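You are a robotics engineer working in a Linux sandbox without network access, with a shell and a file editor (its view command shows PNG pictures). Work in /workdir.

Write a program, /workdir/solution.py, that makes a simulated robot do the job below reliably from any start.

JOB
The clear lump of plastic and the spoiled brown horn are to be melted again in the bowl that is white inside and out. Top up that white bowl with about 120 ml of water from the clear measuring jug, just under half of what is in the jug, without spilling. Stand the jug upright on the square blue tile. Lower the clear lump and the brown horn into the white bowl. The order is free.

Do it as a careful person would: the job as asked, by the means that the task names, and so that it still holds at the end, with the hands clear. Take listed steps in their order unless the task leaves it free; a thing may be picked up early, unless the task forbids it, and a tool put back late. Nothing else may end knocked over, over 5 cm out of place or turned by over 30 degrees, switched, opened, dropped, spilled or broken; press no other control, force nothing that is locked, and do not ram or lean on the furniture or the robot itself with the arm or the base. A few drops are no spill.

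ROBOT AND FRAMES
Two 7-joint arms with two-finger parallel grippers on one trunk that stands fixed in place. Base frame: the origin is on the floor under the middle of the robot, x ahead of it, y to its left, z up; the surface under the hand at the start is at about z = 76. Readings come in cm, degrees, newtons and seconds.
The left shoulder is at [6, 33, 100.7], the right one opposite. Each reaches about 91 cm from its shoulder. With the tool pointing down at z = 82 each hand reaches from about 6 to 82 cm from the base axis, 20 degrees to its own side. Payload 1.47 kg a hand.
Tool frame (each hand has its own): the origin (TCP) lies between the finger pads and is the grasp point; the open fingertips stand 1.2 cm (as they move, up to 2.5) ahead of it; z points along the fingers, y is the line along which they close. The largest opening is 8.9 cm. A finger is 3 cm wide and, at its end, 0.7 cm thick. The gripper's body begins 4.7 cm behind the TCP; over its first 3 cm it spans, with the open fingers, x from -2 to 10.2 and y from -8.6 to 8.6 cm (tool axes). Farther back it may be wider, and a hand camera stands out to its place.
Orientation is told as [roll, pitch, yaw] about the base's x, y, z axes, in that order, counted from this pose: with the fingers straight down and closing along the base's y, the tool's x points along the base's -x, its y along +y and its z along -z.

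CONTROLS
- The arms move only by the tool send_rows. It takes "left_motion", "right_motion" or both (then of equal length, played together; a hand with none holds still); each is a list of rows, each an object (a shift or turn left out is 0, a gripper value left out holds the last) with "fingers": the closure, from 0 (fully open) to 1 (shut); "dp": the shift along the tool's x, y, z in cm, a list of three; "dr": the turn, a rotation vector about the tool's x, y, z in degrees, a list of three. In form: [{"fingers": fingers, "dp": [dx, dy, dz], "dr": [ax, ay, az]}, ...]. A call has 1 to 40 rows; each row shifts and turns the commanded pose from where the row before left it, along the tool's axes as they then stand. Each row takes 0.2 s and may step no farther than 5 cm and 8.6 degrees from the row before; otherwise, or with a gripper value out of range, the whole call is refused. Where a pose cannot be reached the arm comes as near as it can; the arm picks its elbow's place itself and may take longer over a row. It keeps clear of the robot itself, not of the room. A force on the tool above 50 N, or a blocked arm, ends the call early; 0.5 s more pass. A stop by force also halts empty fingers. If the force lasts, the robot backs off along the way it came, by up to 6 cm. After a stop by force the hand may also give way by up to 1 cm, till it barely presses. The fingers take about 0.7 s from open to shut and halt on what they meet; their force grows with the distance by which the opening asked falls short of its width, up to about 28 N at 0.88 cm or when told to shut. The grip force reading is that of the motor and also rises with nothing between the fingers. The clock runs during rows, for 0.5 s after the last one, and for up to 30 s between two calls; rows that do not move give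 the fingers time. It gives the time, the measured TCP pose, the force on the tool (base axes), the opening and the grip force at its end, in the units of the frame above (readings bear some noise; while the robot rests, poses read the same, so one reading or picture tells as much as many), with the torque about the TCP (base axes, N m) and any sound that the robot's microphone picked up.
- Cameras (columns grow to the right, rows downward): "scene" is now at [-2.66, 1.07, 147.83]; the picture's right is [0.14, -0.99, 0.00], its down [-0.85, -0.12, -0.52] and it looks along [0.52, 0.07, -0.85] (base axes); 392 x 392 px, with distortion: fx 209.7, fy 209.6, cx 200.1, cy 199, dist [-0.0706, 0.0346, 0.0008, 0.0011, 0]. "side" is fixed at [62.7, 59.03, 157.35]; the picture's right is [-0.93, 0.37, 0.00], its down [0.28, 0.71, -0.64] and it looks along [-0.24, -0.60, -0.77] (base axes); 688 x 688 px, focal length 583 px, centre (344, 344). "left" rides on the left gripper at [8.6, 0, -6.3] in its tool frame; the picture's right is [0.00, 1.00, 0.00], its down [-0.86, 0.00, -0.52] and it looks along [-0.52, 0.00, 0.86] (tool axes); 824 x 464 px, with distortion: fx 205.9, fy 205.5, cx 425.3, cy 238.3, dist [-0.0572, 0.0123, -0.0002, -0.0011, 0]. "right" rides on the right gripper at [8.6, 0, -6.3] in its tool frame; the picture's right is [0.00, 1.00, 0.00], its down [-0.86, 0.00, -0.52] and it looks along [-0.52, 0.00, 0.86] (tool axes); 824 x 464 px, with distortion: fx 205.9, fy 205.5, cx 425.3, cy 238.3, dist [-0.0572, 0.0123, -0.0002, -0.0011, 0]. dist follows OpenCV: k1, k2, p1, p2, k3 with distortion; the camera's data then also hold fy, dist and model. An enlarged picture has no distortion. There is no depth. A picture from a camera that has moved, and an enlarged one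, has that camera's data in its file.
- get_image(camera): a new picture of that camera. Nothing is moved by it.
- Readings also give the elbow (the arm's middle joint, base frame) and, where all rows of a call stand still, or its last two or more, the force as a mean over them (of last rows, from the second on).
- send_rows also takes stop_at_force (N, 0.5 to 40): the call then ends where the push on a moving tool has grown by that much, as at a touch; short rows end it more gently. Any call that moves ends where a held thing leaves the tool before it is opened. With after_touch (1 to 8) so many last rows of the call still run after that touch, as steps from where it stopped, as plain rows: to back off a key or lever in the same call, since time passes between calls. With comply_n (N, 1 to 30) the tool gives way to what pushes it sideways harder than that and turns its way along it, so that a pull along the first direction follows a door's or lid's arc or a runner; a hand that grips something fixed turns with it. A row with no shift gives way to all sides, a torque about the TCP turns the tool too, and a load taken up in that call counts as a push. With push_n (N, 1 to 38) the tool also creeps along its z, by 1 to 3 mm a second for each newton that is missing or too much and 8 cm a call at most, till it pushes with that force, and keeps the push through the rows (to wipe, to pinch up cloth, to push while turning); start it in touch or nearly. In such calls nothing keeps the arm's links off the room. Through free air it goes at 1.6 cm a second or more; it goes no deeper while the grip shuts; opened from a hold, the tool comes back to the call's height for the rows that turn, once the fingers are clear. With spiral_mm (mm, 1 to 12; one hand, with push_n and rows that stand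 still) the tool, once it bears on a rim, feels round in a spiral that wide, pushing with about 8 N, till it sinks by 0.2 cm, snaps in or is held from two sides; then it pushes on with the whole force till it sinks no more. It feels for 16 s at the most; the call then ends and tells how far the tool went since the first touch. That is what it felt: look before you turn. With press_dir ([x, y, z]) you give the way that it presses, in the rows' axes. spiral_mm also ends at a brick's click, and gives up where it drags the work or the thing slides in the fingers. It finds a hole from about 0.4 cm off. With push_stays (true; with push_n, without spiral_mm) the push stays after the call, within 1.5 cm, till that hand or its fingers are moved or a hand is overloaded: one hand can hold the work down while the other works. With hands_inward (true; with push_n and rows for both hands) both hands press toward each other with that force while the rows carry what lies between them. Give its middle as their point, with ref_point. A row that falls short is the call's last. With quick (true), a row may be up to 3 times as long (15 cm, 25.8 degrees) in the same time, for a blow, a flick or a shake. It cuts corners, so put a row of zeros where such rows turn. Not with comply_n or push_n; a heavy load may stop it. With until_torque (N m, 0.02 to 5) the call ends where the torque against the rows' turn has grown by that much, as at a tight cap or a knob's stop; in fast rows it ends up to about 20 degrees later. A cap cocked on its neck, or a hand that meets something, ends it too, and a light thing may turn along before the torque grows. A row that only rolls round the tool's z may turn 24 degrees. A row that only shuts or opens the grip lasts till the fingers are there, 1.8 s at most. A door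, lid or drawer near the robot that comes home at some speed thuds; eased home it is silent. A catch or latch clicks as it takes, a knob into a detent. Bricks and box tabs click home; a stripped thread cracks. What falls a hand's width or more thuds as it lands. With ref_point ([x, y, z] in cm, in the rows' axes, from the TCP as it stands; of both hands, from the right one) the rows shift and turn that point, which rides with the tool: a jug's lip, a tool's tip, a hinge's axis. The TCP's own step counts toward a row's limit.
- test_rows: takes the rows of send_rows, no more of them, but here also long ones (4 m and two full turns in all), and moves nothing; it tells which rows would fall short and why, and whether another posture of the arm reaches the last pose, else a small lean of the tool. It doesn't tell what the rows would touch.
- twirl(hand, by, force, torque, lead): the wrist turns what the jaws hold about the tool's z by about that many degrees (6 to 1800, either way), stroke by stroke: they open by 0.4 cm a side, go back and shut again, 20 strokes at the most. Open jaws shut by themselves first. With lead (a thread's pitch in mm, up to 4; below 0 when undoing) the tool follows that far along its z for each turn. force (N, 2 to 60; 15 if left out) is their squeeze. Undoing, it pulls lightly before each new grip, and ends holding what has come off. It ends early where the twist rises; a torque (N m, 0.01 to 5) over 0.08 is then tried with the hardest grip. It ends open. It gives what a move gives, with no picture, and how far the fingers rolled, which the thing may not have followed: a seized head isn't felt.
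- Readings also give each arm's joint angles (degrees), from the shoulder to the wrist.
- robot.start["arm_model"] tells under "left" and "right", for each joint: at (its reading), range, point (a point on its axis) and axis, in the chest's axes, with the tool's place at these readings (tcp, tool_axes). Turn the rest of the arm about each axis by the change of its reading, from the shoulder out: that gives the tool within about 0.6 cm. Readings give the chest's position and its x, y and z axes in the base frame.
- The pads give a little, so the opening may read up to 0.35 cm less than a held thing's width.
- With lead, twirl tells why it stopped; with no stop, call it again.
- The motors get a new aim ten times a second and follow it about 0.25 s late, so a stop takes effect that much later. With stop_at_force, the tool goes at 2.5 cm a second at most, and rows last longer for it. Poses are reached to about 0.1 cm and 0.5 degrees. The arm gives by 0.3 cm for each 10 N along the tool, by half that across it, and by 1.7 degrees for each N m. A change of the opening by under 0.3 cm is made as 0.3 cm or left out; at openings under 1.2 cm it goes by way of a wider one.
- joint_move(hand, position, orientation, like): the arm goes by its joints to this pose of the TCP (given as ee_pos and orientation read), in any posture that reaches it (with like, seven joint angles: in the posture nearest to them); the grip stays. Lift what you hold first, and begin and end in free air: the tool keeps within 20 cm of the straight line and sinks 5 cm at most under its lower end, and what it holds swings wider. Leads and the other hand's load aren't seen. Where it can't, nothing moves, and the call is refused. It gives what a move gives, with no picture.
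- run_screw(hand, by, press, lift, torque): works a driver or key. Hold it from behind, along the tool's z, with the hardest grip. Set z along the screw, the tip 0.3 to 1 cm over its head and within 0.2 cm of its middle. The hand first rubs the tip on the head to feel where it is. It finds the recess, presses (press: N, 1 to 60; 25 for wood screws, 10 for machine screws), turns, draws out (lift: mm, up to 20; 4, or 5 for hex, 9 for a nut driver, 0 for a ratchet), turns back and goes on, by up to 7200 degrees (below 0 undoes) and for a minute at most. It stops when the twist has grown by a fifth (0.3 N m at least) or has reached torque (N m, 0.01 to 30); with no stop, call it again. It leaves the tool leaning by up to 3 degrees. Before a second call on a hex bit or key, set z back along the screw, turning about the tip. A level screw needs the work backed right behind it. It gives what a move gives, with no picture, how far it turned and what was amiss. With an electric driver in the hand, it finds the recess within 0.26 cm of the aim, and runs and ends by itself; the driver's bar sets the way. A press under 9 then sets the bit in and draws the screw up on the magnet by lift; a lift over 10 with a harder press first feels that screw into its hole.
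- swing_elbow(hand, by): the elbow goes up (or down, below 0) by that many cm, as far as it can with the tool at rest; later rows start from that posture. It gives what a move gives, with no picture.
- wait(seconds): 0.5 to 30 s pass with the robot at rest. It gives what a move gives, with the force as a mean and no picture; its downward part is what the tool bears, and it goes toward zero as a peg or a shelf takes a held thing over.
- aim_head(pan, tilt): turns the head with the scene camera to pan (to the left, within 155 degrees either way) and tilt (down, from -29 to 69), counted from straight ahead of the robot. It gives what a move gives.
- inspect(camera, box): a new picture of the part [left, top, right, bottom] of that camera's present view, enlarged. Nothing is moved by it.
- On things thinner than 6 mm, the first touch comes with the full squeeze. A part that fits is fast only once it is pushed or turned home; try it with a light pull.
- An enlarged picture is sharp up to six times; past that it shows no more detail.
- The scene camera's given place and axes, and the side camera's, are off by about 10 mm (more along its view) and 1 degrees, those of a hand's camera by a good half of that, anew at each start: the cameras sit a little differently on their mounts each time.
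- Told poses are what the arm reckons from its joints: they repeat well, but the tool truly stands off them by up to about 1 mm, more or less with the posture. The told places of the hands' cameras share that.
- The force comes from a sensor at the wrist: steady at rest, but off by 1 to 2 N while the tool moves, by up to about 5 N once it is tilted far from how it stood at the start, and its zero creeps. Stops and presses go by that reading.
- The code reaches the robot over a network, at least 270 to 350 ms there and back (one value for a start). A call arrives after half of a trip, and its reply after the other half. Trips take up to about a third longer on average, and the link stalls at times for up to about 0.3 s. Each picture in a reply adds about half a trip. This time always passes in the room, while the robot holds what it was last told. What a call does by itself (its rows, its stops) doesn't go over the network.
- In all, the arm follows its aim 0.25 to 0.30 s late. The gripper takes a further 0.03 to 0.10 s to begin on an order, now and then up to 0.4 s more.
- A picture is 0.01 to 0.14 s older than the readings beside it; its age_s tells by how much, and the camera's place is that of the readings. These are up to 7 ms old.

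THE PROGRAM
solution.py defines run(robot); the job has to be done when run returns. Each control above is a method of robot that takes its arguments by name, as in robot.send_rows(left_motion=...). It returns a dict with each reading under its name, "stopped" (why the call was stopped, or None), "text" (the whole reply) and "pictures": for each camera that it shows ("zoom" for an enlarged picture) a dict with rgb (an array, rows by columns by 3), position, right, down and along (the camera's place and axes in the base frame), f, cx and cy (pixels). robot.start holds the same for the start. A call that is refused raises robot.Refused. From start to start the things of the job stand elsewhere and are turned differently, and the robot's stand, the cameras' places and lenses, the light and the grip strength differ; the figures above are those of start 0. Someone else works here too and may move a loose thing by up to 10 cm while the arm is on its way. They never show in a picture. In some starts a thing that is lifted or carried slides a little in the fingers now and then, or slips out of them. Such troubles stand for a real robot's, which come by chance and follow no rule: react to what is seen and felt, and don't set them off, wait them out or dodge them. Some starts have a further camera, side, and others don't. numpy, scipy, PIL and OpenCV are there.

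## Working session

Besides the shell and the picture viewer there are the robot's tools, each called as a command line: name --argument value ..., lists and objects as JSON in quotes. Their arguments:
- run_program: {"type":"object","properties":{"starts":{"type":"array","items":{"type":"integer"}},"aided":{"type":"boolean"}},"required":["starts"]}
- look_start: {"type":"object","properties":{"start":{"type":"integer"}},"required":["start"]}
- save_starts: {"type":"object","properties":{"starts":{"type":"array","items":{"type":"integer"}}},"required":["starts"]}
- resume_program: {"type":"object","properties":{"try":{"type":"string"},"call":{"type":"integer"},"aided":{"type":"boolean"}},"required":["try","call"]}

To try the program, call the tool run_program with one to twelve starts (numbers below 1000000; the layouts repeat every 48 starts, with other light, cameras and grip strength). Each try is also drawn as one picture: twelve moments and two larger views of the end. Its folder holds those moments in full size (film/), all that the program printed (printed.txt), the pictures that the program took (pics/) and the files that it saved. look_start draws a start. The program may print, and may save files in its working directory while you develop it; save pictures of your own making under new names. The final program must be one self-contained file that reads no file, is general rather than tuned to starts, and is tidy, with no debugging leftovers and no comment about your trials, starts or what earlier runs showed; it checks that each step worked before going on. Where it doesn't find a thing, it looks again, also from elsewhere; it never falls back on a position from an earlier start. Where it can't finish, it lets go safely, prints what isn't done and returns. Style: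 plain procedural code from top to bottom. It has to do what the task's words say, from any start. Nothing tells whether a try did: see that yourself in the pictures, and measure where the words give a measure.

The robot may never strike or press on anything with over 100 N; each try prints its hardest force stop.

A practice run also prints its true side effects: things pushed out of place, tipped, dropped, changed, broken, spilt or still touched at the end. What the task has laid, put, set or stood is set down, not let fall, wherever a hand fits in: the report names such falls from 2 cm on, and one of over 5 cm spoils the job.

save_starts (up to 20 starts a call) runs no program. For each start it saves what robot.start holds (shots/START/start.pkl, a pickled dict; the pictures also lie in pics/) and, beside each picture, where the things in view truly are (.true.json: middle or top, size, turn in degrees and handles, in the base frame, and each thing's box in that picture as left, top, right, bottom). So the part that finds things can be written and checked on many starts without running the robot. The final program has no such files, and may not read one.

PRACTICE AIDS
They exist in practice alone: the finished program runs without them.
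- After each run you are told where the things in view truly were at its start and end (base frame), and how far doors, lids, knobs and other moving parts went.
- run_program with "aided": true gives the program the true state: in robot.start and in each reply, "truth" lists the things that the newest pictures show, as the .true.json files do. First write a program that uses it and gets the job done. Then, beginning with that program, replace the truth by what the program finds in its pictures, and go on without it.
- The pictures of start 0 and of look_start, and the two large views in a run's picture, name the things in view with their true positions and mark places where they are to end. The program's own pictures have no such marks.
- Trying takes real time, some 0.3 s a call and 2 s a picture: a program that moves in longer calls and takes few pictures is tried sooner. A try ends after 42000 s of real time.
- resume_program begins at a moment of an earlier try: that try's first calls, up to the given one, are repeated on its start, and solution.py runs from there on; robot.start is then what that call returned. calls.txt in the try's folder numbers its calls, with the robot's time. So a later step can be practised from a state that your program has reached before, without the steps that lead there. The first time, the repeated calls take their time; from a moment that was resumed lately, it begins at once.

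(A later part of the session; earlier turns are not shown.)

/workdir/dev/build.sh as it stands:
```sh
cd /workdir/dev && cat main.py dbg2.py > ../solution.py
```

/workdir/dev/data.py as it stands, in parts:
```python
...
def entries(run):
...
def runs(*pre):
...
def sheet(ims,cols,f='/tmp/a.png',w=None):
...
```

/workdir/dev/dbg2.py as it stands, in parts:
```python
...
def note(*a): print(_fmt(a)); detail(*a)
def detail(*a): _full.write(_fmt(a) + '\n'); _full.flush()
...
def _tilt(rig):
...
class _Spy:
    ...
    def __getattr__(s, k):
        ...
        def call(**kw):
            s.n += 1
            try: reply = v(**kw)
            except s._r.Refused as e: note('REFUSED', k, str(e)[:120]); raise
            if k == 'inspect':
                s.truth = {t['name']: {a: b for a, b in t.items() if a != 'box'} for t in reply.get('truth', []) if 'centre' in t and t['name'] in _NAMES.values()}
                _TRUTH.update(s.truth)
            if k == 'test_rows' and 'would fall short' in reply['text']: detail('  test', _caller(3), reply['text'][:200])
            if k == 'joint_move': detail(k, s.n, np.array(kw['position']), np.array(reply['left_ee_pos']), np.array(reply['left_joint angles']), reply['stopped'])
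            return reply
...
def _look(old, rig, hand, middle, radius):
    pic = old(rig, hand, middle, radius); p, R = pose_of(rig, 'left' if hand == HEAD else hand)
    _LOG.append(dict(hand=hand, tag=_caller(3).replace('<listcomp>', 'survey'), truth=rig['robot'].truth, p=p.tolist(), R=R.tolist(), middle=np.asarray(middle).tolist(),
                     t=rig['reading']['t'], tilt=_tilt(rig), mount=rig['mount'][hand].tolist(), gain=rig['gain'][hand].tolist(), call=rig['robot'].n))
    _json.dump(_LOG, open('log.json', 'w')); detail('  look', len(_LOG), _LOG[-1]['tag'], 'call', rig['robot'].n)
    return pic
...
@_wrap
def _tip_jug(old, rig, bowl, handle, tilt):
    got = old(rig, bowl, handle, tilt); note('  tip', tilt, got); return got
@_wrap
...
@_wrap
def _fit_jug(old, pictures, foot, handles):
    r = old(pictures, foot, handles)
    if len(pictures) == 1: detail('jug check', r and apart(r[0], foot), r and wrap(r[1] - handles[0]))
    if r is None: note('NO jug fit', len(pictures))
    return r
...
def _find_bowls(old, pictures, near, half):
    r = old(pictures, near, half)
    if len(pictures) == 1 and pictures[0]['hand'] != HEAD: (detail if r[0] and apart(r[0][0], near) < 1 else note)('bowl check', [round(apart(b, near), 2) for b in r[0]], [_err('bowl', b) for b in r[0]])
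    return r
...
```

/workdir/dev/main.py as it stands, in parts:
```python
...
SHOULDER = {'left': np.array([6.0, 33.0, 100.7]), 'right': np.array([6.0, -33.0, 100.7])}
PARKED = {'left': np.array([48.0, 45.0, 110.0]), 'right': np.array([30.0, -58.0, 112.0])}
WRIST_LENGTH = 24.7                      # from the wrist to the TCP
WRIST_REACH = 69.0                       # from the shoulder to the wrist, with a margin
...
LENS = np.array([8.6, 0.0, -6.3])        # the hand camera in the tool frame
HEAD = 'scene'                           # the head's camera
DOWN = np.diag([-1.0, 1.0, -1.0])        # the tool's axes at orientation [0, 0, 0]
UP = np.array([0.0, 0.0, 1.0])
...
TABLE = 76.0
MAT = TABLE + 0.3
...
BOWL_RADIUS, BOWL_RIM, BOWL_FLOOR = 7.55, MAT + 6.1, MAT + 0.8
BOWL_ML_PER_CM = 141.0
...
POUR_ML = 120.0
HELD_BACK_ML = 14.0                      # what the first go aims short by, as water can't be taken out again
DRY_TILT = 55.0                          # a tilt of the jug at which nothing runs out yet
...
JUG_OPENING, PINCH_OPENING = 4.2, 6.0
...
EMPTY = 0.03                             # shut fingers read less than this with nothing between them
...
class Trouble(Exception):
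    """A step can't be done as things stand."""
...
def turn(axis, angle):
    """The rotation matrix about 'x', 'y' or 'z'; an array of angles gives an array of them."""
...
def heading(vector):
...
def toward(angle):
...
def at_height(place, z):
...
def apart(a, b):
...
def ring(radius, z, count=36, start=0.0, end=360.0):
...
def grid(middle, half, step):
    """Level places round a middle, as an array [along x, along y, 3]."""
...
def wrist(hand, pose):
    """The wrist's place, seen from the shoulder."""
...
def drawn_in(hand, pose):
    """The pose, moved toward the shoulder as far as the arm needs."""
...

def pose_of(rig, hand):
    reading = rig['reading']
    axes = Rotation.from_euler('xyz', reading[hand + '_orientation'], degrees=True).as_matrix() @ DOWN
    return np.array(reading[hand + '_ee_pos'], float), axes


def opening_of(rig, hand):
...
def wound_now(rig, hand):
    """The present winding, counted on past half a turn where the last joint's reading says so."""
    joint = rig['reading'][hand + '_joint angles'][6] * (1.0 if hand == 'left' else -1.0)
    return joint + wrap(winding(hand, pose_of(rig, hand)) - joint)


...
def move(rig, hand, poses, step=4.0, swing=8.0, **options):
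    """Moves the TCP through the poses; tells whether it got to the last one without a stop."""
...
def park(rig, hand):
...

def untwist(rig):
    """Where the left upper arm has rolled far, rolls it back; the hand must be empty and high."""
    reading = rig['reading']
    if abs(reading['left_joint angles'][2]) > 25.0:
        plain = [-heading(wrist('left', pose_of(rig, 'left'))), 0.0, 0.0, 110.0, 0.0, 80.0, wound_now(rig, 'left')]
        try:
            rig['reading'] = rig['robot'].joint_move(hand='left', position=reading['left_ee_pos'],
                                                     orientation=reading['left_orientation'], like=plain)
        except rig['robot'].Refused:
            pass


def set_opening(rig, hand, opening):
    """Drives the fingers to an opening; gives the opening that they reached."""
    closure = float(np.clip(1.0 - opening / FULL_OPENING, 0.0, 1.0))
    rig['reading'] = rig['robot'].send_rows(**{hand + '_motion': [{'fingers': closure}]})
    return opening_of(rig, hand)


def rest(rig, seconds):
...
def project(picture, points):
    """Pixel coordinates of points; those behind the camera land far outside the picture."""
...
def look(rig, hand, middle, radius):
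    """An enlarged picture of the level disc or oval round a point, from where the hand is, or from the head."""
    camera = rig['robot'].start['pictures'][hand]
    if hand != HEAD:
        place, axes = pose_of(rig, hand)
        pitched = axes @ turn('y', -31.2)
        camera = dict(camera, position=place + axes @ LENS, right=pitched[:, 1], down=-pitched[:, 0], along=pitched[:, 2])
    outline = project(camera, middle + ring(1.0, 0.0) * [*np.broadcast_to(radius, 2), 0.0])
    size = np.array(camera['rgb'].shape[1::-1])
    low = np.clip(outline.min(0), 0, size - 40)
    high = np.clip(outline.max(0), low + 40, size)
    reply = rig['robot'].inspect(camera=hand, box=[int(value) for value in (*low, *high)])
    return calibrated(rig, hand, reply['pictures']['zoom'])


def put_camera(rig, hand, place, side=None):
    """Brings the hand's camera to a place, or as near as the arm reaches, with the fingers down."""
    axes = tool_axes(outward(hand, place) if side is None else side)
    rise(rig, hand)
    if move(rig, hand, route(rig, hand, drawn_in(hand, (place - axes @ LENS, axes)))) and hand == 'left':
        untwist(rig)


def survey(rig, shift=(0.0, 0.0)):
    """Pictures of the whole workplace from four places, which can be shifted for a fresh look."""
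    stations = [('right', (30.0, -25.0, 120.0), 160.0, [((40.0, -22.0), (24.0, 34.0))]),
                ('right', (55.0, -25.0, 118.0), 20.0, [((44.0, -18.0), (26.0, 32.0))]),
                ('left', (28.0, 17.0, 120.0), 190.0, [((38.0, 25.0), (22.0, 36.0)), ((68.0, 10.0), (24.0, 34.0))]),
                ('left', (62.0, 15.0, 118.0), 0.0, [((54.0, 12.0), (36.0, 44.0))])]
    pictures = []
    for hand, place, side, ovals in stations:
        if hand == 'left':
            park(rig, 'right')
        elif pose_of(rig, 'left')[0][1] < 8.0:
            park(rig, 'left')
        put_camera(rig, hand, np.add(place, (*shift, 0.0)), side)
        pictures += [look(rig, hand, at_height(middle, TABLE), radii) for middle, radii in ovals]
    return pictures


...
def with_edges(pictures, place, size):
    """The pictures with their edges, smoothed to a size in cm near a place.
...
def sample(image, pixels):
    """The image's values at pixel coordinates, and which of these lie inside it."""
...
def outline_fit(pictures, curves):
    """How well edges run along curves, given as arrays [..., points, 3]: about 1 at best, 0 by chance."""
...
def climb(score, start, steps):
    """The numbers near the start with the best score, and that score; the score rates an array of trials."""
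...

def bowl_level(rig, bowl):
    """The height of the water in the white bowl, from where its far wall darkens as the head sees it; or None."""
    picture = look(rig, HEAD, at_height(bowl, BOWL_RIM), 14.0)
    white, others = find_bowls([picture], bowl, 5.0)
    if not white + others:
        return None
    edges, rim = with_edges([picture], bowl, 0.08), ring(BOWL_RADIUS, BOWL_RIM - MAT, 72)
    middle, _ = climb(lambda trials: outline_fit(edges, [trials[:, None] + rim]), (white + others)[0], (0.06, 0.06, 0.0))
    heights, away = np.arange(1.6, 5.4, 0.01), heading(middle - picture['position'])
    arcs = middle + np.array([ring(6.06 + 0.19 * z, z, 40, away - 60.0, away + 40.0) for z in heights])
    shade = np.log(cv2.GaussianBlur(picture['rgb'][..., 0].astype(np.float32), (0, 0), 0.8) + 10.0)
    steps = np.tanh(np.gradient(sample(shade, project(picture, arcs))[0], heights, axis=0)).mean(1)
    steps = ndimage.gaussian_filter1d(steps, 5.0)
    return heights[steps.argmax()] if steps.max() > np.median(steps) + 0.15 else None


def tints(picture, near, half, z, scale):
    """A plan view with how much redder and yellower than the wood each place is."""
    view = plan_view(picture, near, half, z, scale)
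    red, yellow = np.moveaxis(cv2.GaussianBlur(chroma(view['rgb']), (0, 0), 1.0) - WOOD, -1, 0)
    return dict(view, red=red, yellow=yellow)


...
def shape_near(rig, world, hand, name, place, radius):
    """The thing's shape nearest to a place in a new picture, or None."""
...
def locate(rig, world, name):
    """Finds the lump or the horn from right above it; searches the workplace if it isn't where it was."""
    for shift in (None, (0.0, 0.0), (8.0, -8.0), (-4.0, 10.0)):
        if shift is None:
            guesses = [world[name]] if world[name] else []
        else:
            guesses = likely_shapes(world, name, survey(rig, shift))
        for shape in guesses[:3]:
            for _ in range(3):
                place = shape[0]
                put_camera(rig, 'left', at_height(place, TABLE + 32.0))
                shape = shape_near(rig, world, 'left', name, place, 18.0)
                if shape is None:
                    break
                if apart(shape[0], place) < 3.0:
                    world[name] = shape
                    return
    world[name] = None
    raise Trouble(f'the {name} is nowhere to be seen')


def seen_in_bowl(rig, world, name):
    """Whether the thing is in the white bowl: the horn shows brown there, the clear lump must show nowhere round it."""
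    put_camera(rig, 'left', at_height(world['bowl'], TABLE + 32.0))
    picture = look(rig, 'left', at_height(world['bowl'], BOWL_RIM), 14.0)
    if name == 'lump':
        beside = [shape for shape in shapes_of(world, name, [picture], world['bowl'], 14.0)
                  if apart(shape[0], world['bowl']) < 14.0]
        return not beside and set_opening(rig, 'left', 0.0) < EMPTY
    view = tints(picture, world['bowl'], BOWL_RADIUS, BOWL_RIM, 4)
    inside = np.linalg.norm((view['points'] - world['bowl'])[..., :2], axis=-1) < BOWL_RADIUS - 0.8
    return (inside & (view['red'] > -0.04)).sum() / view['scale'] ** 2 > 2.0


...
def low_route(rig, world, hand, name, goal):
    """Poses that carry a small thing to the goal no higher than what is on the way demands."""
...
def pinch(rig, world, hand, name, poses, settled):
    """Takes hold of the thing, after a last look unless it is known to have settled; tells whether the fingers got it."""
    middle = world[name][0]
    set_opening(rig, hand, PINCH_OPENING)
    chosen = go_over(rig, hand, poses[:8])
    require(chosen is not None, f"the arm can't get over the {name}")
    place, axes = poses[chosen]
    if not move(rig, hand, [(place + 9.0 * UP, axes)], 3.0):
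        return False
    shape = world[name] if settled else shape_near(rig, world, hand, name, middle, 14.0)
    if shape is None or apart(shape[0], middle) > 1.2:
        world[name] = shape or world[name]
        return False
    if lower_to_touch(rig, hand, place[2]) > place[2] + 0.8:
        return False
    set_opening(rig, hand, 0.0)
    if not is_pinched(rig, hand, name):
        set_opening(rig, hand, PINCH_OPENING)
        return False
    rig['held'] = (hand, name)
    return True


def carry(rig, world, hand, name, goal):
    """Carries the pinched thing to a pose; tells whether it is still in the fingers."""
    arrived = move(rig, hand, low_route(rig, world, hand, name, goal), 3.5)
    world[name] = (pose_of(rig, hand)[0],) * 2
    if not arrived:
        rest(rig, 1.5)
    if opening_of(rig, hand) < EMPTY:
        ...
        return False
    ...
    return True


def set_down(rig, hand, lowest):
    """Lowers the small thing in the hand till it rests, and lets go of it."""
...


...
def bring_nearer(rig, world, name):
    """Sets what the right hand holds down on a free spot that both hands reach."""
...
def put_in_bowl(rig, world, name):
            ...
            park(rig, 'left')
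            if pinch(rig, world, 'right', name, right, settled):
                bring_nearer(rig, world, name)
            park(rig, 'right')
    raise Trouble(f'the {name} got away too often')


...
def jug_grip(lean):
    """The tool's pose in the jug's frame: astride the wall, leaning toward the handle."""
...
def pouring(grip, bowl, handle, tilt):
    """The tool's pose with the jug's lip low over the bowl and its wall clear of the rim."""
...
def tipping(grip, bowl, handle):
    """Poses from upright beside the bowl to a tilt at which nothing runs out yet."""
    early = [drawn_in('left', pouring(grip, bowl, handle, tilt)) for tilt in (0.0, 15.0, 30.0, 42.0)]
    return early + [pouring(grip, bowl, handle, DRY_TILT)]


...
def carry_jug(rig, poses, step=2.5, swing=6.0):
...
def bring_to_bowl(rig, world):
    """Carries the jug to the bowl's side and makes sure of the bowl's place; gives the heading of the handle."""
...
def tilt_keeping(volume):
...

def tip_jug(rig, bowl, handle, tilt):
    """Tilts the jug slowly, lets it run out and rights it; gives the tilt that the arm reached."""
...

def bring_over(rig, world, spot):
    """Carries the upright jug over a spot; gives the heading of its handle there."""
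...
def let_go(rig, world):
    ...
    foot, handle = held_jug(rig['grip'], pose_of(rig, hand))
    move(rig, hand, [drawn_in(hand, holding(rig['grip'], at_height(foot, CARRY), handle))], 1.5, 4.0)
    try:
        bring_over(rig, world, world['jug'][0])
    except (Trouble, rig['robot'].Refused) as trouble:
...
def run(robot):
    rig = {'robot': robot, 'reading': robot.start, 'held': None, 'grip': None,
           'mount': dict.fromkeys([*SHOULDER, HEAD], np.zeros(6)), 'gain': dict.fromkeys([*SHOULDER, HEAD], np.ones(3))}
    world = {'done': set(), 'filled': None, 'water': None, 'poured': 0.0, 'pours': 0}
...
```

View /tmp/a.png

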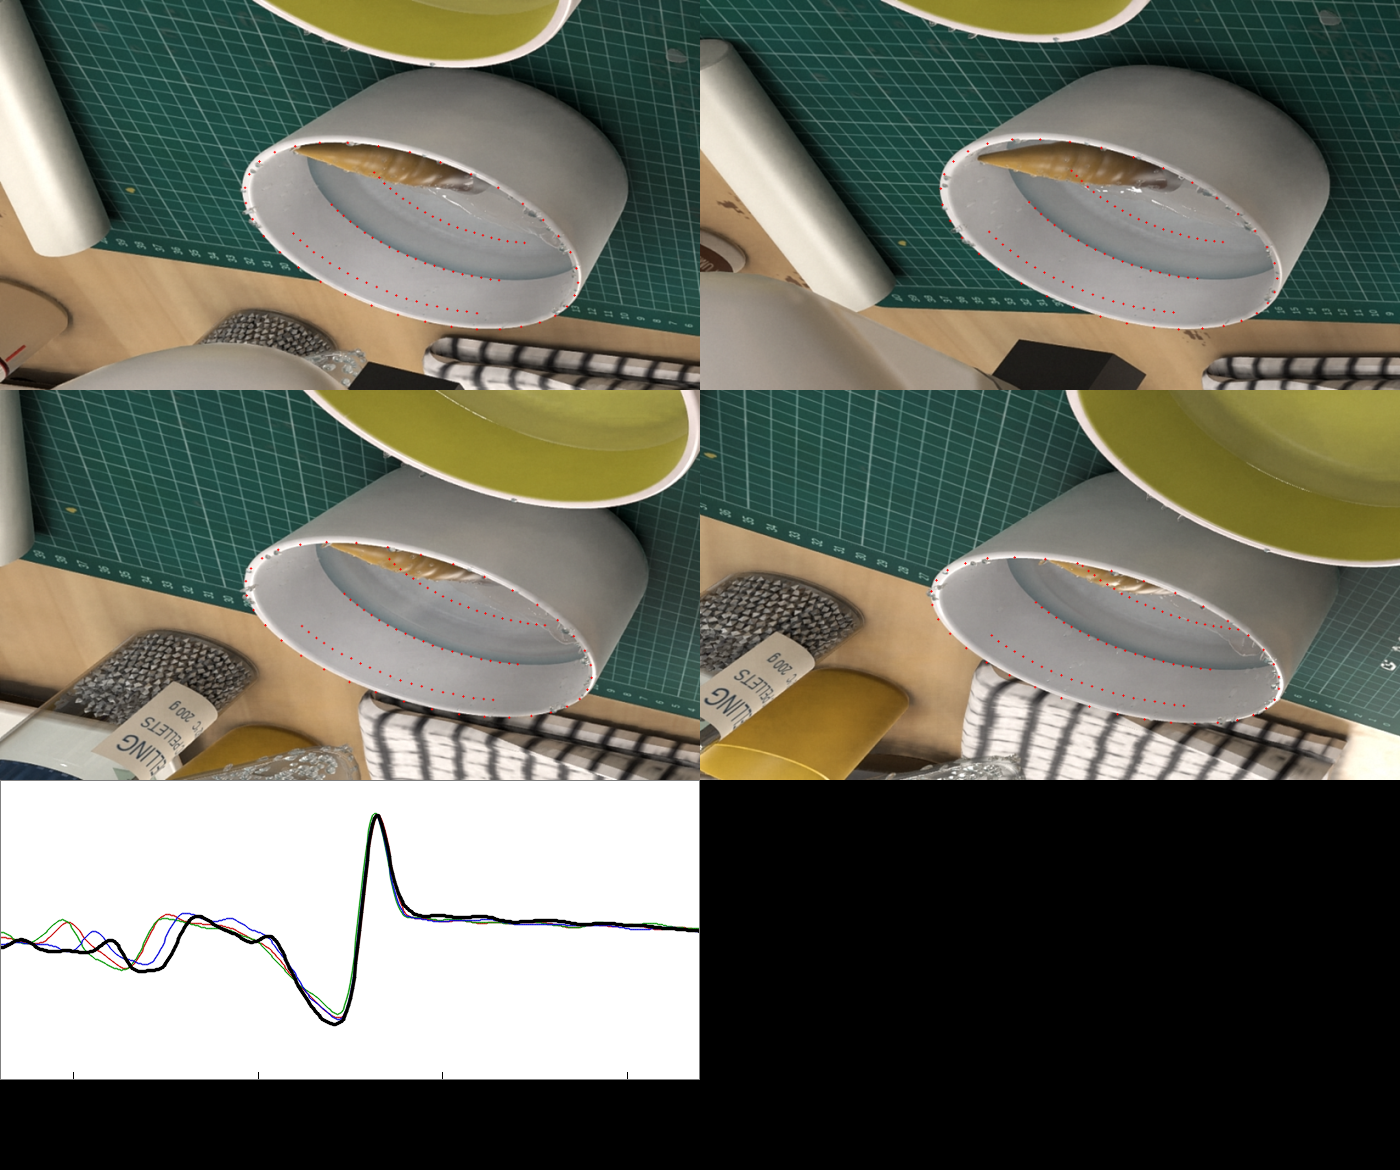

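```bash
cd /workdir/dev; python3 - <<'EOF'
s=open('main.py').read()
def rep(a,b,n=1):
    global s
    assert s.count(a)==n,(s.count(a),a)
    s=s.replace(a,b)
def between(a,b,new):
    global s
    i=s.index(a); j=s.index(b,i); s=s[:i]+new+s[j:]
rep("HEAD = 'scene'                           # the head's camera\n","")
rep("WRIST_LENGTH = 24.7 ","OTHER = {'left': 'right', 'right': 'left'}\nMIRROR = {'left': 1.0, 'right': -1.0}    # the right arm's joints count the other way round\nWRIST_LENGTH = 24.7 ")
rep("HELD_BACK_ML = 14.0                      # what the first go aims short by, as water can't be taken out again","HELD_BACK_ML = 28.0                      # what the first tilt aims short by, as water can't be taken out again")
rep("""[6] * (1.0 if hand == 'left' else -1.0)""","[6] * MIRROR[hand]")
between("def untwist(rig):","def set_opening",'''def untwist(rig, hand):
    """Where the upper arm has rolled far, rolls it back; the hand must be empty and high."""
    reading = rig['reading']
    if abs(reading[hand + '_joint angles'][2]) > 25.0:
        first, last = -heading(wrist(hand, pose_of(rig, hand))), wound_now(rig, hand)
        plain = [MIRROR[hand] * first, 0.0, 0.0, 110.0, 0.0, 80.0, MIRROR[hand] * last]
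        try:
            rig['reading'] = rig['robot'].joint_move(hand=hand, position=reading[hand + '_ee_pos'],
                                                     orientation=reading[hand + '_orientation'], like=plain)
        except rig['robot'].Refused:
            pass


''')
between('''    """An enlarged picture of the level disc''',"    outline = project(camera",'''    """An enlarged picture of the level disc or oval round a point, from where the hand is."""
    place, axes = pose_of(rig, hand)
    pitched = axes @ turn('y', -31.2)
    camera = dict(rig['robot'].start['pictures'][hand], position=place + axes @ LENS,
                  right=pitched[:, 1], down=-pitched[:, 0], along=pitched[:, 2])
''')
rep(""")))) and hand == 'left':
        untwist(rig)""",""")))):
        untwist(rig, hand)""")
rep("""        if hand == 'left':
            park(rig, 'right')
        elif pose_of(rig, 'left')[0][1] < 8.0:
            park(rig, 'left')
""","""        park(rig, OTHER[hand])
""")
between("def bowl_level(rig, bowl):","def tints",'''def bowl_level(rig, bowl):
    """The height of the water in the white bowl, from where its far wall darkens as the right hand sees it; or None."""
    picture = look(rig, 'right', at_height(bowl, BOWL_RIM), 14.0)
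    rough, fine = (with_edges([picture], bowl, size) for size in (0.2, 0.08))
    rim, places = ring(BOWL_RADIUS - 0.15, BOWL_RIM - MAT, 72), grid(bowl, 3.0, 0.25).reshape(-1, 3)
    start = places[outline_fit(rough, [places[:, None] + rim]).argmax()]
    middle, fit = climb(lambda trials: outline_fit(fine, [trials[:, None] + rim]), start, (0.1, 0.1, 0.0))
    heights, away = np.arange(1.9, 5.4, 0.01), heading(middle - picture['position'])
    arcs = middle + np.array([ring(6.06 + 0.19 * z, z, 50, away - 50.0, away + 50.0) for z in heights])
    shade = np.log(cv2.GaussianBlur(picture['rgb'][..., 0].astype(np.float32), (0, 0), 0.8) + 10.0)
    steps = np.tanh(np.gradient(sample(shade, project(picture, arcs))[0], heights, axis=0)).mean(1)
    steps = ndimage.gaussian_filter1d(steps, 5.0)
    return heights[steps.argmax()] if fit > 0.4 and steps.max() > np.median(steps) + 0.2 else None


''')
rep("""                put_camera(rig, 'left', at_height(place, TABLE + 32.0))
                shape = shape_near(rig, world, 'left', name, place, 18.0)
""","""                hand = 'left' if apart(place, SHOULDER['left']) < 73.0 else 'right'
                park(rig, OTHER[hand])
                put_camera(rig, hand, at_height(place, TABLE + 32.0))
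                shape = shape_near(rig, world, hand, name, place, 18.0)
""")
rep("""    middle = world[name][0]
    set_opening(rig, hand, PINCH_OPENING)
""","""    middle = world[name][0]
    park(rig, OTHER[hand])
    set_opening(rig, hand, PINCH_OPENING)
""")
rep("""            park(rig, 'left')
            if pinch(rig, world, 'right', name, right, settled):
                bring_nearer(rig, world, name)
            park(rig, 'right')
""","""            if pinch(rig, world, 'right', name, right, settled):
                bring_nearer(rig, world, name)
""")
between("    arrived = move(rig, hand, low_route","def set_down",'''    for _ in range(3):
        arrived = move(rig, hand, low_route(rig, world, hand, name, goal), 3.5)
        world[name] = (pose_of(rig, hand)[0],) * 2
        if not arrived:
            rest(rig, 1.5)
        if opening_of(rig, hand) < EMPTY:
            rig['held'], world[name] = None, None if arrived else world[name]
            return False
        if arrived:
            return True
    raise Trouble(f"the {name} couldn't be carried all the way")


''')
between("def tip_jug(","def bring_over",'''def tilt_jug(rig, bowl, handle, tilt, seconds):
    """Slowly tilts the jug further over the bowl, and lets it run."""
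    carry_jug(rig, [pouring(rig['grip'], bowl, handle, tilt)], 1.0, 0.4)
    rest(rig, seconds)


def water_added(rig, bowl, first_level):
    """What the bowl has gained since its water stood at a level, or None where no rise can be read."""
    level = None if first_level is None else bowl_level(rig, bowl)
    return BOWL_ML_PER_CM * (level - first_level) if level and level > first_level + 0.05 else None


def pour(rig, world):
    """Tilts the jug bit by bit while the right hand's camera watches the bowl fill, from low down under the left arm.

    Where the bowl's level can't be read, the tilt alone decides, and the amount is left to be read off the jug.
    """
    handle = bring_to_bowl(rig, world)
    bowl, earlier = world['bowl'], world['poured']
    set_opening(rig, 'right', 0.0)
    put_camera(rig, 'right', at_height(bowl + 58.0 * toward(-110.0), TABLE + 32.0), -60.0)
    first_level = bowl_level(rig, bowl)
    full_tilt = tilt_keeping(world['filled'] - POUR_ML) + min(0.5 * world['pours'], 1.0)
    tilt = tilt_keeping(world['filled'] - POUR_ML + HELD_BACK_ML)
    world['poured'], world['pours'] = None, world['pours'] + 1
    poses = tipping(rig['grip'], bowl, handle)
    carry_jug(rig, poses[1:], 1.5, 3.0)
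    while tilt < full_tilt + 7.0:
        tilt_jug(rig, bowl, handle, tilt, 3.0)
        added = water_added(rig, bowl, first_level)
        if added is None:
            tilt_jug(rig, bowl, handle, max(tilt, full_tilt), 5.0)
        if added is None or earlier + added > POUR_ML - 5.0:
            break
        tilt += np.clip(0.05 * (POUR_ML - earlier - added), 0.4, 2.0)
    carry_jug(rig, poses[::-1], 1.2, 2.5)
    added = water_added(rig, bowl, first_level)
    world['poured'] = None if added is None else earlier + added
    park(rig, 'right')


''')
rep('''    """Poses from upright beside the bowl to a tilt at which nothing runs out yet."""
    early = [drawn_in('left', pouring(grip, bowl, handle, tilt)) for tilt in (0.0, 15.0, 30.0, 42.0)]
    return early + [pouring(grip, bowl, handle, DRY_TILT)]''','''    """Poses from upright beside the bowl to a tilt at which nothing runs out yet."""
    early = [drawn_in('left', pouring(grip, bowl, handle, tilt)) for tilt in (0.0, 15.0, 30.0, 42.0)]
    return early + [pouring(grip, bowl, handle, DRY_TILT)]''')
rep("""CARRY), handle))], 1.5, 4.0)
    try:""","""CARRY), handle))], 1.5, 4.0)
    park(rig, 'right')
    try:""")
rep("dict.fromkeys([*SHOULDER, HEAD], np.zeros(6)), 'gain': dict.fromkeys([*SHOULDER, HEAD], np.ones(3))","dict.fromkeys(SHOULDER, np.zeros(6)), 'gain': dict.fromkeys(SHOULDER, np.ones(3))")
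open('main.py','w').write(s)

s=open('dbg2.py').read()
rep("pose_of(rig, 'left' if hand == HEAD else hand)","pose_of(rig, hand)")
rep(" and pictures[0]['hand'] != HEAD","")
between("@_wrap\ndef _tip_jug","@_wrap\ndef _fit_jug",'''_LV = []
@_wrap
def _bowl_level(old, rig, bowl):
    z = old(rig, bowl); _LV.append('%.1f:%s' % (_tilt(rig), z and round(float(z), 2))); detail('  level', _LV[-1], 't', rig['reading']['t']); return z
@_wrap
def _pour(old, rig, world):
    try: old(rig, world)
    finally: note('  pour', *_LV, 'ml', world['poured']); _LV.clear()
''')
rep("np.array(reply['left_ee_pos']), np.array(reply['left_joint angles'])","np.array(reply[kw['hand'] + '_ee_pos']), np.array(reply[kw['hand'] + '_joint angles'])")
open('dbg2.py','w').write(s)
EOF
python3 - <<'EOF'
import sys; sys.path.insert(0,'/workdir/dev')
from main import *
# lip height along a straight move from the dry tilt to the first tilt
g=jug_grip(0.0); bowl=np.array([68.,18,MAT]); h=107
for end in (66,68,70):
    a,b=pouring(g,bowl,h,55.0),pouring(g,bowl,h,end)
    out=[]
    for f in np.linspace(0,1,6):
        t=55+f*(end-55); p=a[0]+f*(b[0]-a[0]); out.append(np.round(p-pouring(g,bowl,h,t)[0],2).tolist())
    print(end,out)
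EOF
sh build.sh; grep -n HEAD main.py
```

```text
66 [[0.0, 0.0, 0.0], [0.0, -0.01, -0.03], [0.01, -0.02, -0.05], [0.01, -0.02, -0.05], [0.0, -0.01, -0.03], [0.0, 0.0, 0.0]]
68 [[0.0, 0.0, 0.0], [0.01, -0.02, -0.04], [0.01, -0.03, -0.05], [0.01, -0.03, -0.04], [0.01, -0.02, -0.01], [0.0, 0.0, 0.0]]
70 [[0.0, 0.0, 0.0], [0.01, -0.03, 0.05], [0.01, -0.04, 0.13], [0.01, -0.04, 0.24], [0.01, -0.03, 0.38], [0.0, 0.0, 0.0]]
```

```bash
cd /workdir
python3 -c "import ast;ast.parse(open('solution.py').read())"; cmp <(cat dev/main.py dev/dbg2.py) solution.py && echo same; grep -n "def pour(" -A34 dev/main.py
```

```text
same
1113:def pour(rig, world):
1114-    """Tilts the jug bit by bit while the right hand's camera watches the bowl fill, from low down under the left arm.
1115-
1116-    Where the bowl's level can't be read, the tilt alone decides, and the amount is left to be read off the jug.
1117-    """
1118-    handle = bring_to_bowl(rig, world)
1119-    bowl, earlier = world['bowl'], world['poured']
1120-    set_opening(rig, 'right', 0.0)
1121-    put_camera(rig, 'right', at_height(bowl + 58.0 * toward(-110.0), TABLE + 32.0), -60.0)
1122-    first_level = bowl_level(rig, bowl)
1123-    full_tilt = tilt_keeping(world['filled'] - POUR_ML) + min(0.5 * world['pours'], 1.0)
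1124-    tilt = tilt_keeping(world['filled'] - POUR_ML + HELD_BACK_ML)
1125-    world['poured'], world['pours'] = None, world['pours'] + 1
1126-    poses = tipping(rig['grip'], bowl, handle)
1127-    carry_jug(rig, poses[1:], 1.5, 3.0)
1128-    while tilt < full_tilt + 7.0:
1129-        tilt_jug(rig, bowl, handle, tilt, 3.0)
1130-        added = water_added(rig, bowl, first_level)
1131-        if added is None:
1132-            tilt_jug(rig, bowl, handle, max(tilt, full_tilt), 5.0)
1133-        if added is None or earlier + added > POUR_ML - 5.0:
1134-            break
1135-        tilt += np.clip(0.05 * (POUR_ML - earlier - added), 0.4, 2.0)
1136-    carry_jug(rig, poses[::-1], 1.2, 2.5)
1137-    added = water_added(rig, bowl, first_level)
1138-    world['poured'] = None if added is None else earlier + added
1139-    park(rig, 'right')
1140-
1141-
1142-def bring_over(rig, world, spot):
1143-    """Carries the upright jug over a spot; gives the heading of its handle there."""
1144-    grip = rig['grip']
1145-    present = held_jug(grip, pose_of(rig, 'left'))[1]
1146-    handle, way = jug_route(rig, [(handle, holding(grip, at_height(spot, CARRY), handle), [holding(grip, spot, handle)])
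1147-                                  for handle in stand_headings(world, grip, spot, present)[:6]])
```

run_program --starts '[0,30,21,28]' --aided true

```text
start 0: the program ran to its end; ended at 226 s after 103 calls; force stops 0; side effects: none; picture: runs/016_start0/film.png
truly, at the start (base frame, cm): measuring jug middle [35.9, 27.2, 83.2], turned 47.0 degrees; white bowl middle [68.3, 18.8, 79.3], turned -58.0 degrees; ceramic tile top [40.0, -23.0, 76.7], turned -95.0 degrees; plastic lump middle [41.5, 5.0, 76.5]; painted horn middle [39.8, -11.7, 79.2], turned -91.0 degrees; ceramic tile middle [40.0, -23.0, 76.3], turned -90.0 degrees; green bowl middle [65.7, -2.0, 79.3], turned -90.0 degrees
truly, at the end (base frame, cm): measuring jug middle [41.4, -22.3, 83.9], turned 28.0 degrees; white bowl middle [68.3, 18.8, 79.3], turned -58.0 degrees; ceramic tile top [40.0, -23.0, 76.7], turned -95.0 degrees; plastic lump middle [67.8, 18.9, 77.8]; painted horn middle [68.5, 17.6, 81.4], turned -108.0 degrees; checked tea towel middle [65.3, 48.3, 77.1], its own corners [[53.9, 56.7, 76.3], [53.7, 55.7, 76.9], [53.1, 55.1, 77.5], [55.0, 57.0, 77.8]], 26% lying open; slotted spoon middle [68.8, 63.5, 77.2], turned 5.0 degrees; probe thermometer middle [54.0, -57.0, 76.8], turned -90.0 degrees; heat gun switch middle [61.5, -60.0, 82.2], slid to 0.0 (shut 0.0, open 1.0); spoon middle [61.5, 70.5, 76.9], turned -9.0 degrees
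truly, parts that move: thermometer button slides from 0 (shut) to 2 (open) mm: -0 at the start, -0 to -0 on the way, -0 at the end; heat gun switch slides from 0 (shut) to 10 (open) mm: 0 at the start, 0 to 0 on the way, 0 at the end; kitchen scale tare button slides from 0 (shut) to 2 (open) mm: -0 at the start, -0 to -0 on the way, -0 at the end
jug: err 0.2 1.00 water 252.76 gone None off tile 49.28 pics 3
pinch lump l True at [41.5,4.9] err 0.1 z 78.72 lean 0 w 0.71
  touch set_down 0.80 w 0.37
pinch horn l True at [39.4,-11.9] err 0.4 z 79.19 lean 0 w 3.15
SHORT 47 carry left stopped in row 6 (left hand): the held thing left the tool; the commanded pose i [46.0,1.2,82.0] [68.1,17.2,88.6] [32,20,6,118,-3,43,60]
  touch set_down 4.46 w 2.28
jug: err 0.2 1.20 water 252.76 gone 0.00 off tile 49.28 pics 3
  pour 0.5:2.49 67.9:3.16 69.0:3.3 69.4:3.36 0.1:3.35 ml 121.26
  touch stand_jug 1.50 w 0.55
jug: err 0.2 0.80 water 136.22 gone 116.54 off tile 0.16 pics 3
Done, with about 121 ml poured.
calls 103 pics 30

start 30: the program ran to its end; ended at 227 s after 101 calls; force stops 0; side effects: none; picture: runs/016_start30/film.png
truly, at the start (base frame, cm): measuring jug middle [34.9, 19.9, 83.2], turned 127.0 degrees; white bowl middle [75.4, 20.7, 79.3], turned -24.0 degrees; ceramic tile top [40.0, -28.0, 76.7], turned -95.0 degrees; plastic lump middle [41.5, 0.0, 76.5]; painted horn middle [51.4, -33.5, 79.2], turned -102.0 degrees; ceramic tile middle [40.0, -28.0, 76.3], turned -90.0 degrees
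truly, at the end (base frame, cm): measuring jug middle [41.7, -27.3, 83.9], turned 22.0 degrees; white bowl middle [75.4, 20.7, 79.3], turned -24.0 degrees; ceramic tile top [40.0, -28.0, 76.7], turned -95.0 degrees; plastic lump middle [75.6, 23.0, 77.9]; painted horn middle [74.9, 19.9, 80.0], turned -108.0 degrees; checked tea towel middle [65.3, 43.3, 77.1], its own corners [[53.9, 51.7, 76.3], [53.7, 50.7, 76.9], [53.1, 50.1, 77.5], [55.0, 52.0, 77.8]], 26% lying open; slotted spoon middle [68.8, 58.5, 77.2], turned 5.0 degrees; thermometer button middle [54.0, -53.4, 77.6], slid to -0.0 (shut 0.0, open 0.2); probe thermometer middle [54.0, -62.0, 76.8], turned -90.0 degrees; spoon middle [61.5, 65.5, 76.9], turned -9.0 degrees; heat gun switch middle [61.5, -65.0, 82.2], slid to 0.0 (shut 0.0, open 1.0)
truly, parts that move: thermometer button slides from 0 (shut) to 2 (open) mm: -0 at the start, -0 to -0 on the way, -0 at the end; heat gun switch slides from 0 (shut) to 10 (open) mm: 0 at the start, 0 to 0 on the way, 0 at the end; kettle switch turns from 0 (shut) to 14 (open) degrees: 0 at the start, 0 to 0 on the way, 0 at the end; kitchen scale tare button slides from 0 (shut) to 2 (open) mm: -0 at the start, -0 to -0 on the way, -0 at the end; dial turns from 0 (shut) to 355 (open) degrees: 0 at the start, 0 to 0 on the way, 0 at the end
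jug: err 0.2 0.80 water 249.56 gone None off tile 46.91 pics 3
pinch lump l True at [41.6,0.1] err 0.1 z 78.69 lean 0 w 0.65
  touch set_down 0.65 w 0.48
pinch horn l True at [51.2,-33.4] err 0.2 z 79.59 lean 32 w 3.04
  touch set_down 1.84 w 3.04
jug: err 0.2 1.00 water 249.56 gone 0.00 off tile 46.94 pics 3
  pour 0.6:2.57 68.1:3.31 68.5:3.39 0.4:3.36 ml 111.39
  touch stand_jug 1.90 w 0.53
jug: err 0.2 -0.10 water 134.68 gone 114.88 off tile 0.32 pics 3
Done, with about 111 ml poured.
calls 101 pics 29

start 21: the program ran to its end; ended at 246 s after 108 calls; force stops 0; side effects: none; picture: runs/016_start21/film.png
truly, at the start (base frame, cm): measuring jug middle [26.0, 4.6, 83.2], turned 87.0 degrees; white bowl middle [67.3, 18.6, 79.3], turned 105.0 degrees; ceramic tile top [35.0, -28.0, 76.7], turned -95.0 degrees; plastic lump middle [36.5, 0.0, 76.5]; painted horn middle [29.0, -16.2, 79.2], turned 34.0 degrees; ceramic tile middle [35.0, -28.0, 76.3], turned -90.0 degrees; green bowl middle [60.7, -7.0, 79.3], turned -90.0 degrees
truly, at the end (base frame, cm): measuring jug middle [36.2, -27.2, 83.9], turned 21.0 degrees; white bowl middle [67.3, 18.6, 79.3], turned 105.0 degrees; ceramic tile top [35.0, -28.0, 76.7], turned -95.0 degrees; plastic lump middle [67.6, 19.1, 78.3]; painted horn middle [66.1, 15.6, 80.0], turned 26.0 degrees; checked tea towel middle [60.3, 43.3, 77.1], its own corners [[48.9, 51.7, 76.3], [48.7, 50.7, 76.9], [48.1, 50.1, 77.5], [50.0, 52.0, 77.8]], 26% lying open; slotted spoon middle [63.8, 58.5, 77.2], turned 5.0 degrees; probe thermometer middle [49.0, -62.0, 76.8], turned -90.0 degrees; heat gun switch middle [56.5, -65.0, 82.2], slid to 0.0 (shut 0.0, open 1.0); spoon middle [56.5, 65.5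, 76.9], turned -9.0 degrees; heat gun middle [56.5, -66.2, 78.9], turned 90.0 degrees; pellet jar lid middle [82.0, 38.5, 84.2], turned -90.0 degrees; weighing cup middle [78.5, 49.0, 78.5], turned -90.0 degrees
truly, parts that move: thermometer button slides from 0 (shut) to 2 (open) mm: -0 at the start, -0 to -0 on the way, -0 at the end; heat gun switch slides from 0 (shut) to 10 (open) mm: 0 at the start, 0 to 0 on the way, 0 at the end; dial turns from 0 (shut) to 355 (open) degrees: 0 at the start, 0 to 0 on the way, 0 at the end; kitchen scale tare button slides from 0 (shut) to 2 (open) mm: -0 at the start, -0 to -0 on the way, -0 at the end
jug: err 0.2 -0.20 water 259.18 gone None off tile 32.40 pics 3
Leaving the lump for now: the hand has no room round the lump.
pinch horn l True at [29.1,-16.5] err 0.3 z 79.12 lean 0 w 3.24
  touch set_down 0.87 w 3.24
jug: err 0.2 0.80 water 262.39 gone -3.21 off tile 32.24 pics 3
  pour 0.5:2.54 67.0:3.08 69.0:3.28 69.7:3.34 70.1:3.41 0.3:3.41 ml 122.67
  touch stand_jug 1.12 w 0.55
jug: err 0.2 1.00 water 139.32 gone 123.08 off tile 0.14 pics 3
pinch lump l True at [36.4,-0.1] err 0.1 z 78.59 lean 0 w 0.67
  touch set_down 0.54 w 0.53
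Done, with about 123 ml poured.
calls 108 pics 32

start 28: the program ran to its end; ended at 242 s after 102 calls; force stops 0; side effects: none; picture: runs/016_start28/film.png
truly, at the start (base frame, cm): measuring jug middle [29.0, 34.2, 83.2], turned 83.0 degrees; white bowl middle [62.0, 17.1, 79.3], turned -114.0 degrees; ceramic tile top [35.0, -33.0, 76.7], turned -95.0 degrees; plastic lump middle [36.5, -5.0, 76.5]; painted horn middle [23.7, -21.9, 79.2], turned 1.0 degrees; ceramic tile middle [35.0, -33.0, 76.3], turned -90.0 degrees; green bowl middle [60.7, -12.0, 79.3], turned -90.0 degrees
truly, at the end (base frame, cm): measuring jug middle [36.4, -32.1, 83.9], turned 22.0 degrees; white bowl middle [62.0, 17.1, 79.3], turned -114.0 degrees; ceramic tile top [35.0, -33.0, 76.7], turned -95.0 degrees; plastic lump middle [61.6, 17.6, 77.9]; painted horn middle [61.7, 12.4, 80.3], turned 18.0 degrees; checked tea towel middle [60.3, 38.3, 77.1], its own corners [[48.9, 46.7, 76.3], [48.7, 45.7, 76.9], [48.1, 45.1, 77.5], [50.0, 47.0, 77.8]], 26% lying open; slotted spoon middle [63.8, 53.5, 77.2], turned 5.0 degrees; spoon middle [56.5, 60.5, 76.9], turned -9.0 degrees; probe thermometer middle [49.0, -67.0, 76.8], turned -90.0 degrees; heat gun switch middle [56.5, -70.0, 82.2], slid to 0.0 (shut 0.0, open 1.0); ceramic tile middle [35.0, -33.0, 76.3], turned -90.0 degrees; heat gun middle [56.5, -71.2, 78.9], turned 90.0 degrees; pellet jar lid middle [82.0, 33.5, 84.2], turned -90.0 degrees; weighing cup middle [78.5, 44.0, 78.5], turned -90.0 degrees
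truly, parts that move: thermometer button slides from 0 (shut) to 2 (open) mm: -0 at the start, -0 to -0 on the way, -0 at the end; heat gun switch slides from 0 (shut) to 10 (open) mm: 0 at the start, 0 to 0 on the way, 0 at the end; kitchen scale tare button slides from 0 (shut) to 2 (open) mm: -0 at the start, -0 to -0 on the way, -0 at the end
jug: err 0.1 0.80 water 254.37 gone None off tile 65.85 pics 3
pinch lump l True at [36.4,-5.0] err 0.1 z 78.47 lean 0 w 0.68
  touch set_down 0.47 w 0.47
pinch horn l True at [23.7,-22.1] err 0.2 z 79.09 lean 0 w 3.20
  touch set_down 1.81 w 3.17
jug: err 0.1 0.80 water 254.37 gone 0.00 off tile 65.85 pics 3
  pour 0.2:2.71 67.6:3.32 69.4:3.5 69.7:3.56 0.1:3.56 ml 119.85
  touch stand_jug 1.50 w 0.60
SHORT 95 put_camera left  [18.8,-26.8,105.0] [15.9,-26.8,106.7] [-66,-45,111,62,41,96,8]
jug: err 0.1 0.60 water 140.87 gone 113.50 off tile 0.22 pics 3
Done, with about 120 ml poured.
calls 102 pics 30
```

```bash
cd /workdir/dev; python3 - <<'EOF'
from data import *
ims=[]
for r in runs('016'):
    E=entries(r); P=[e for e in E if e['tag']=='bowl_level']; S=[e for e in E if e['tag']=='seen_in_bowl']
    for e in (S[0],S[-1],P[0],P[-1]):
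        im=np.array(Image.open(e['file']).convert('RGB')); s=440/max(im.shape[:2]); im=cv2.resize(im,None,fx=s,fy=s,interpolation=cv2.INTER_AREA); cv2.putText(im,r[-11:],(3,14),0,.5,(255,0,0),1); ims.append(im)
sheet(ims,4)
EOF
```

```text
(no output)
```

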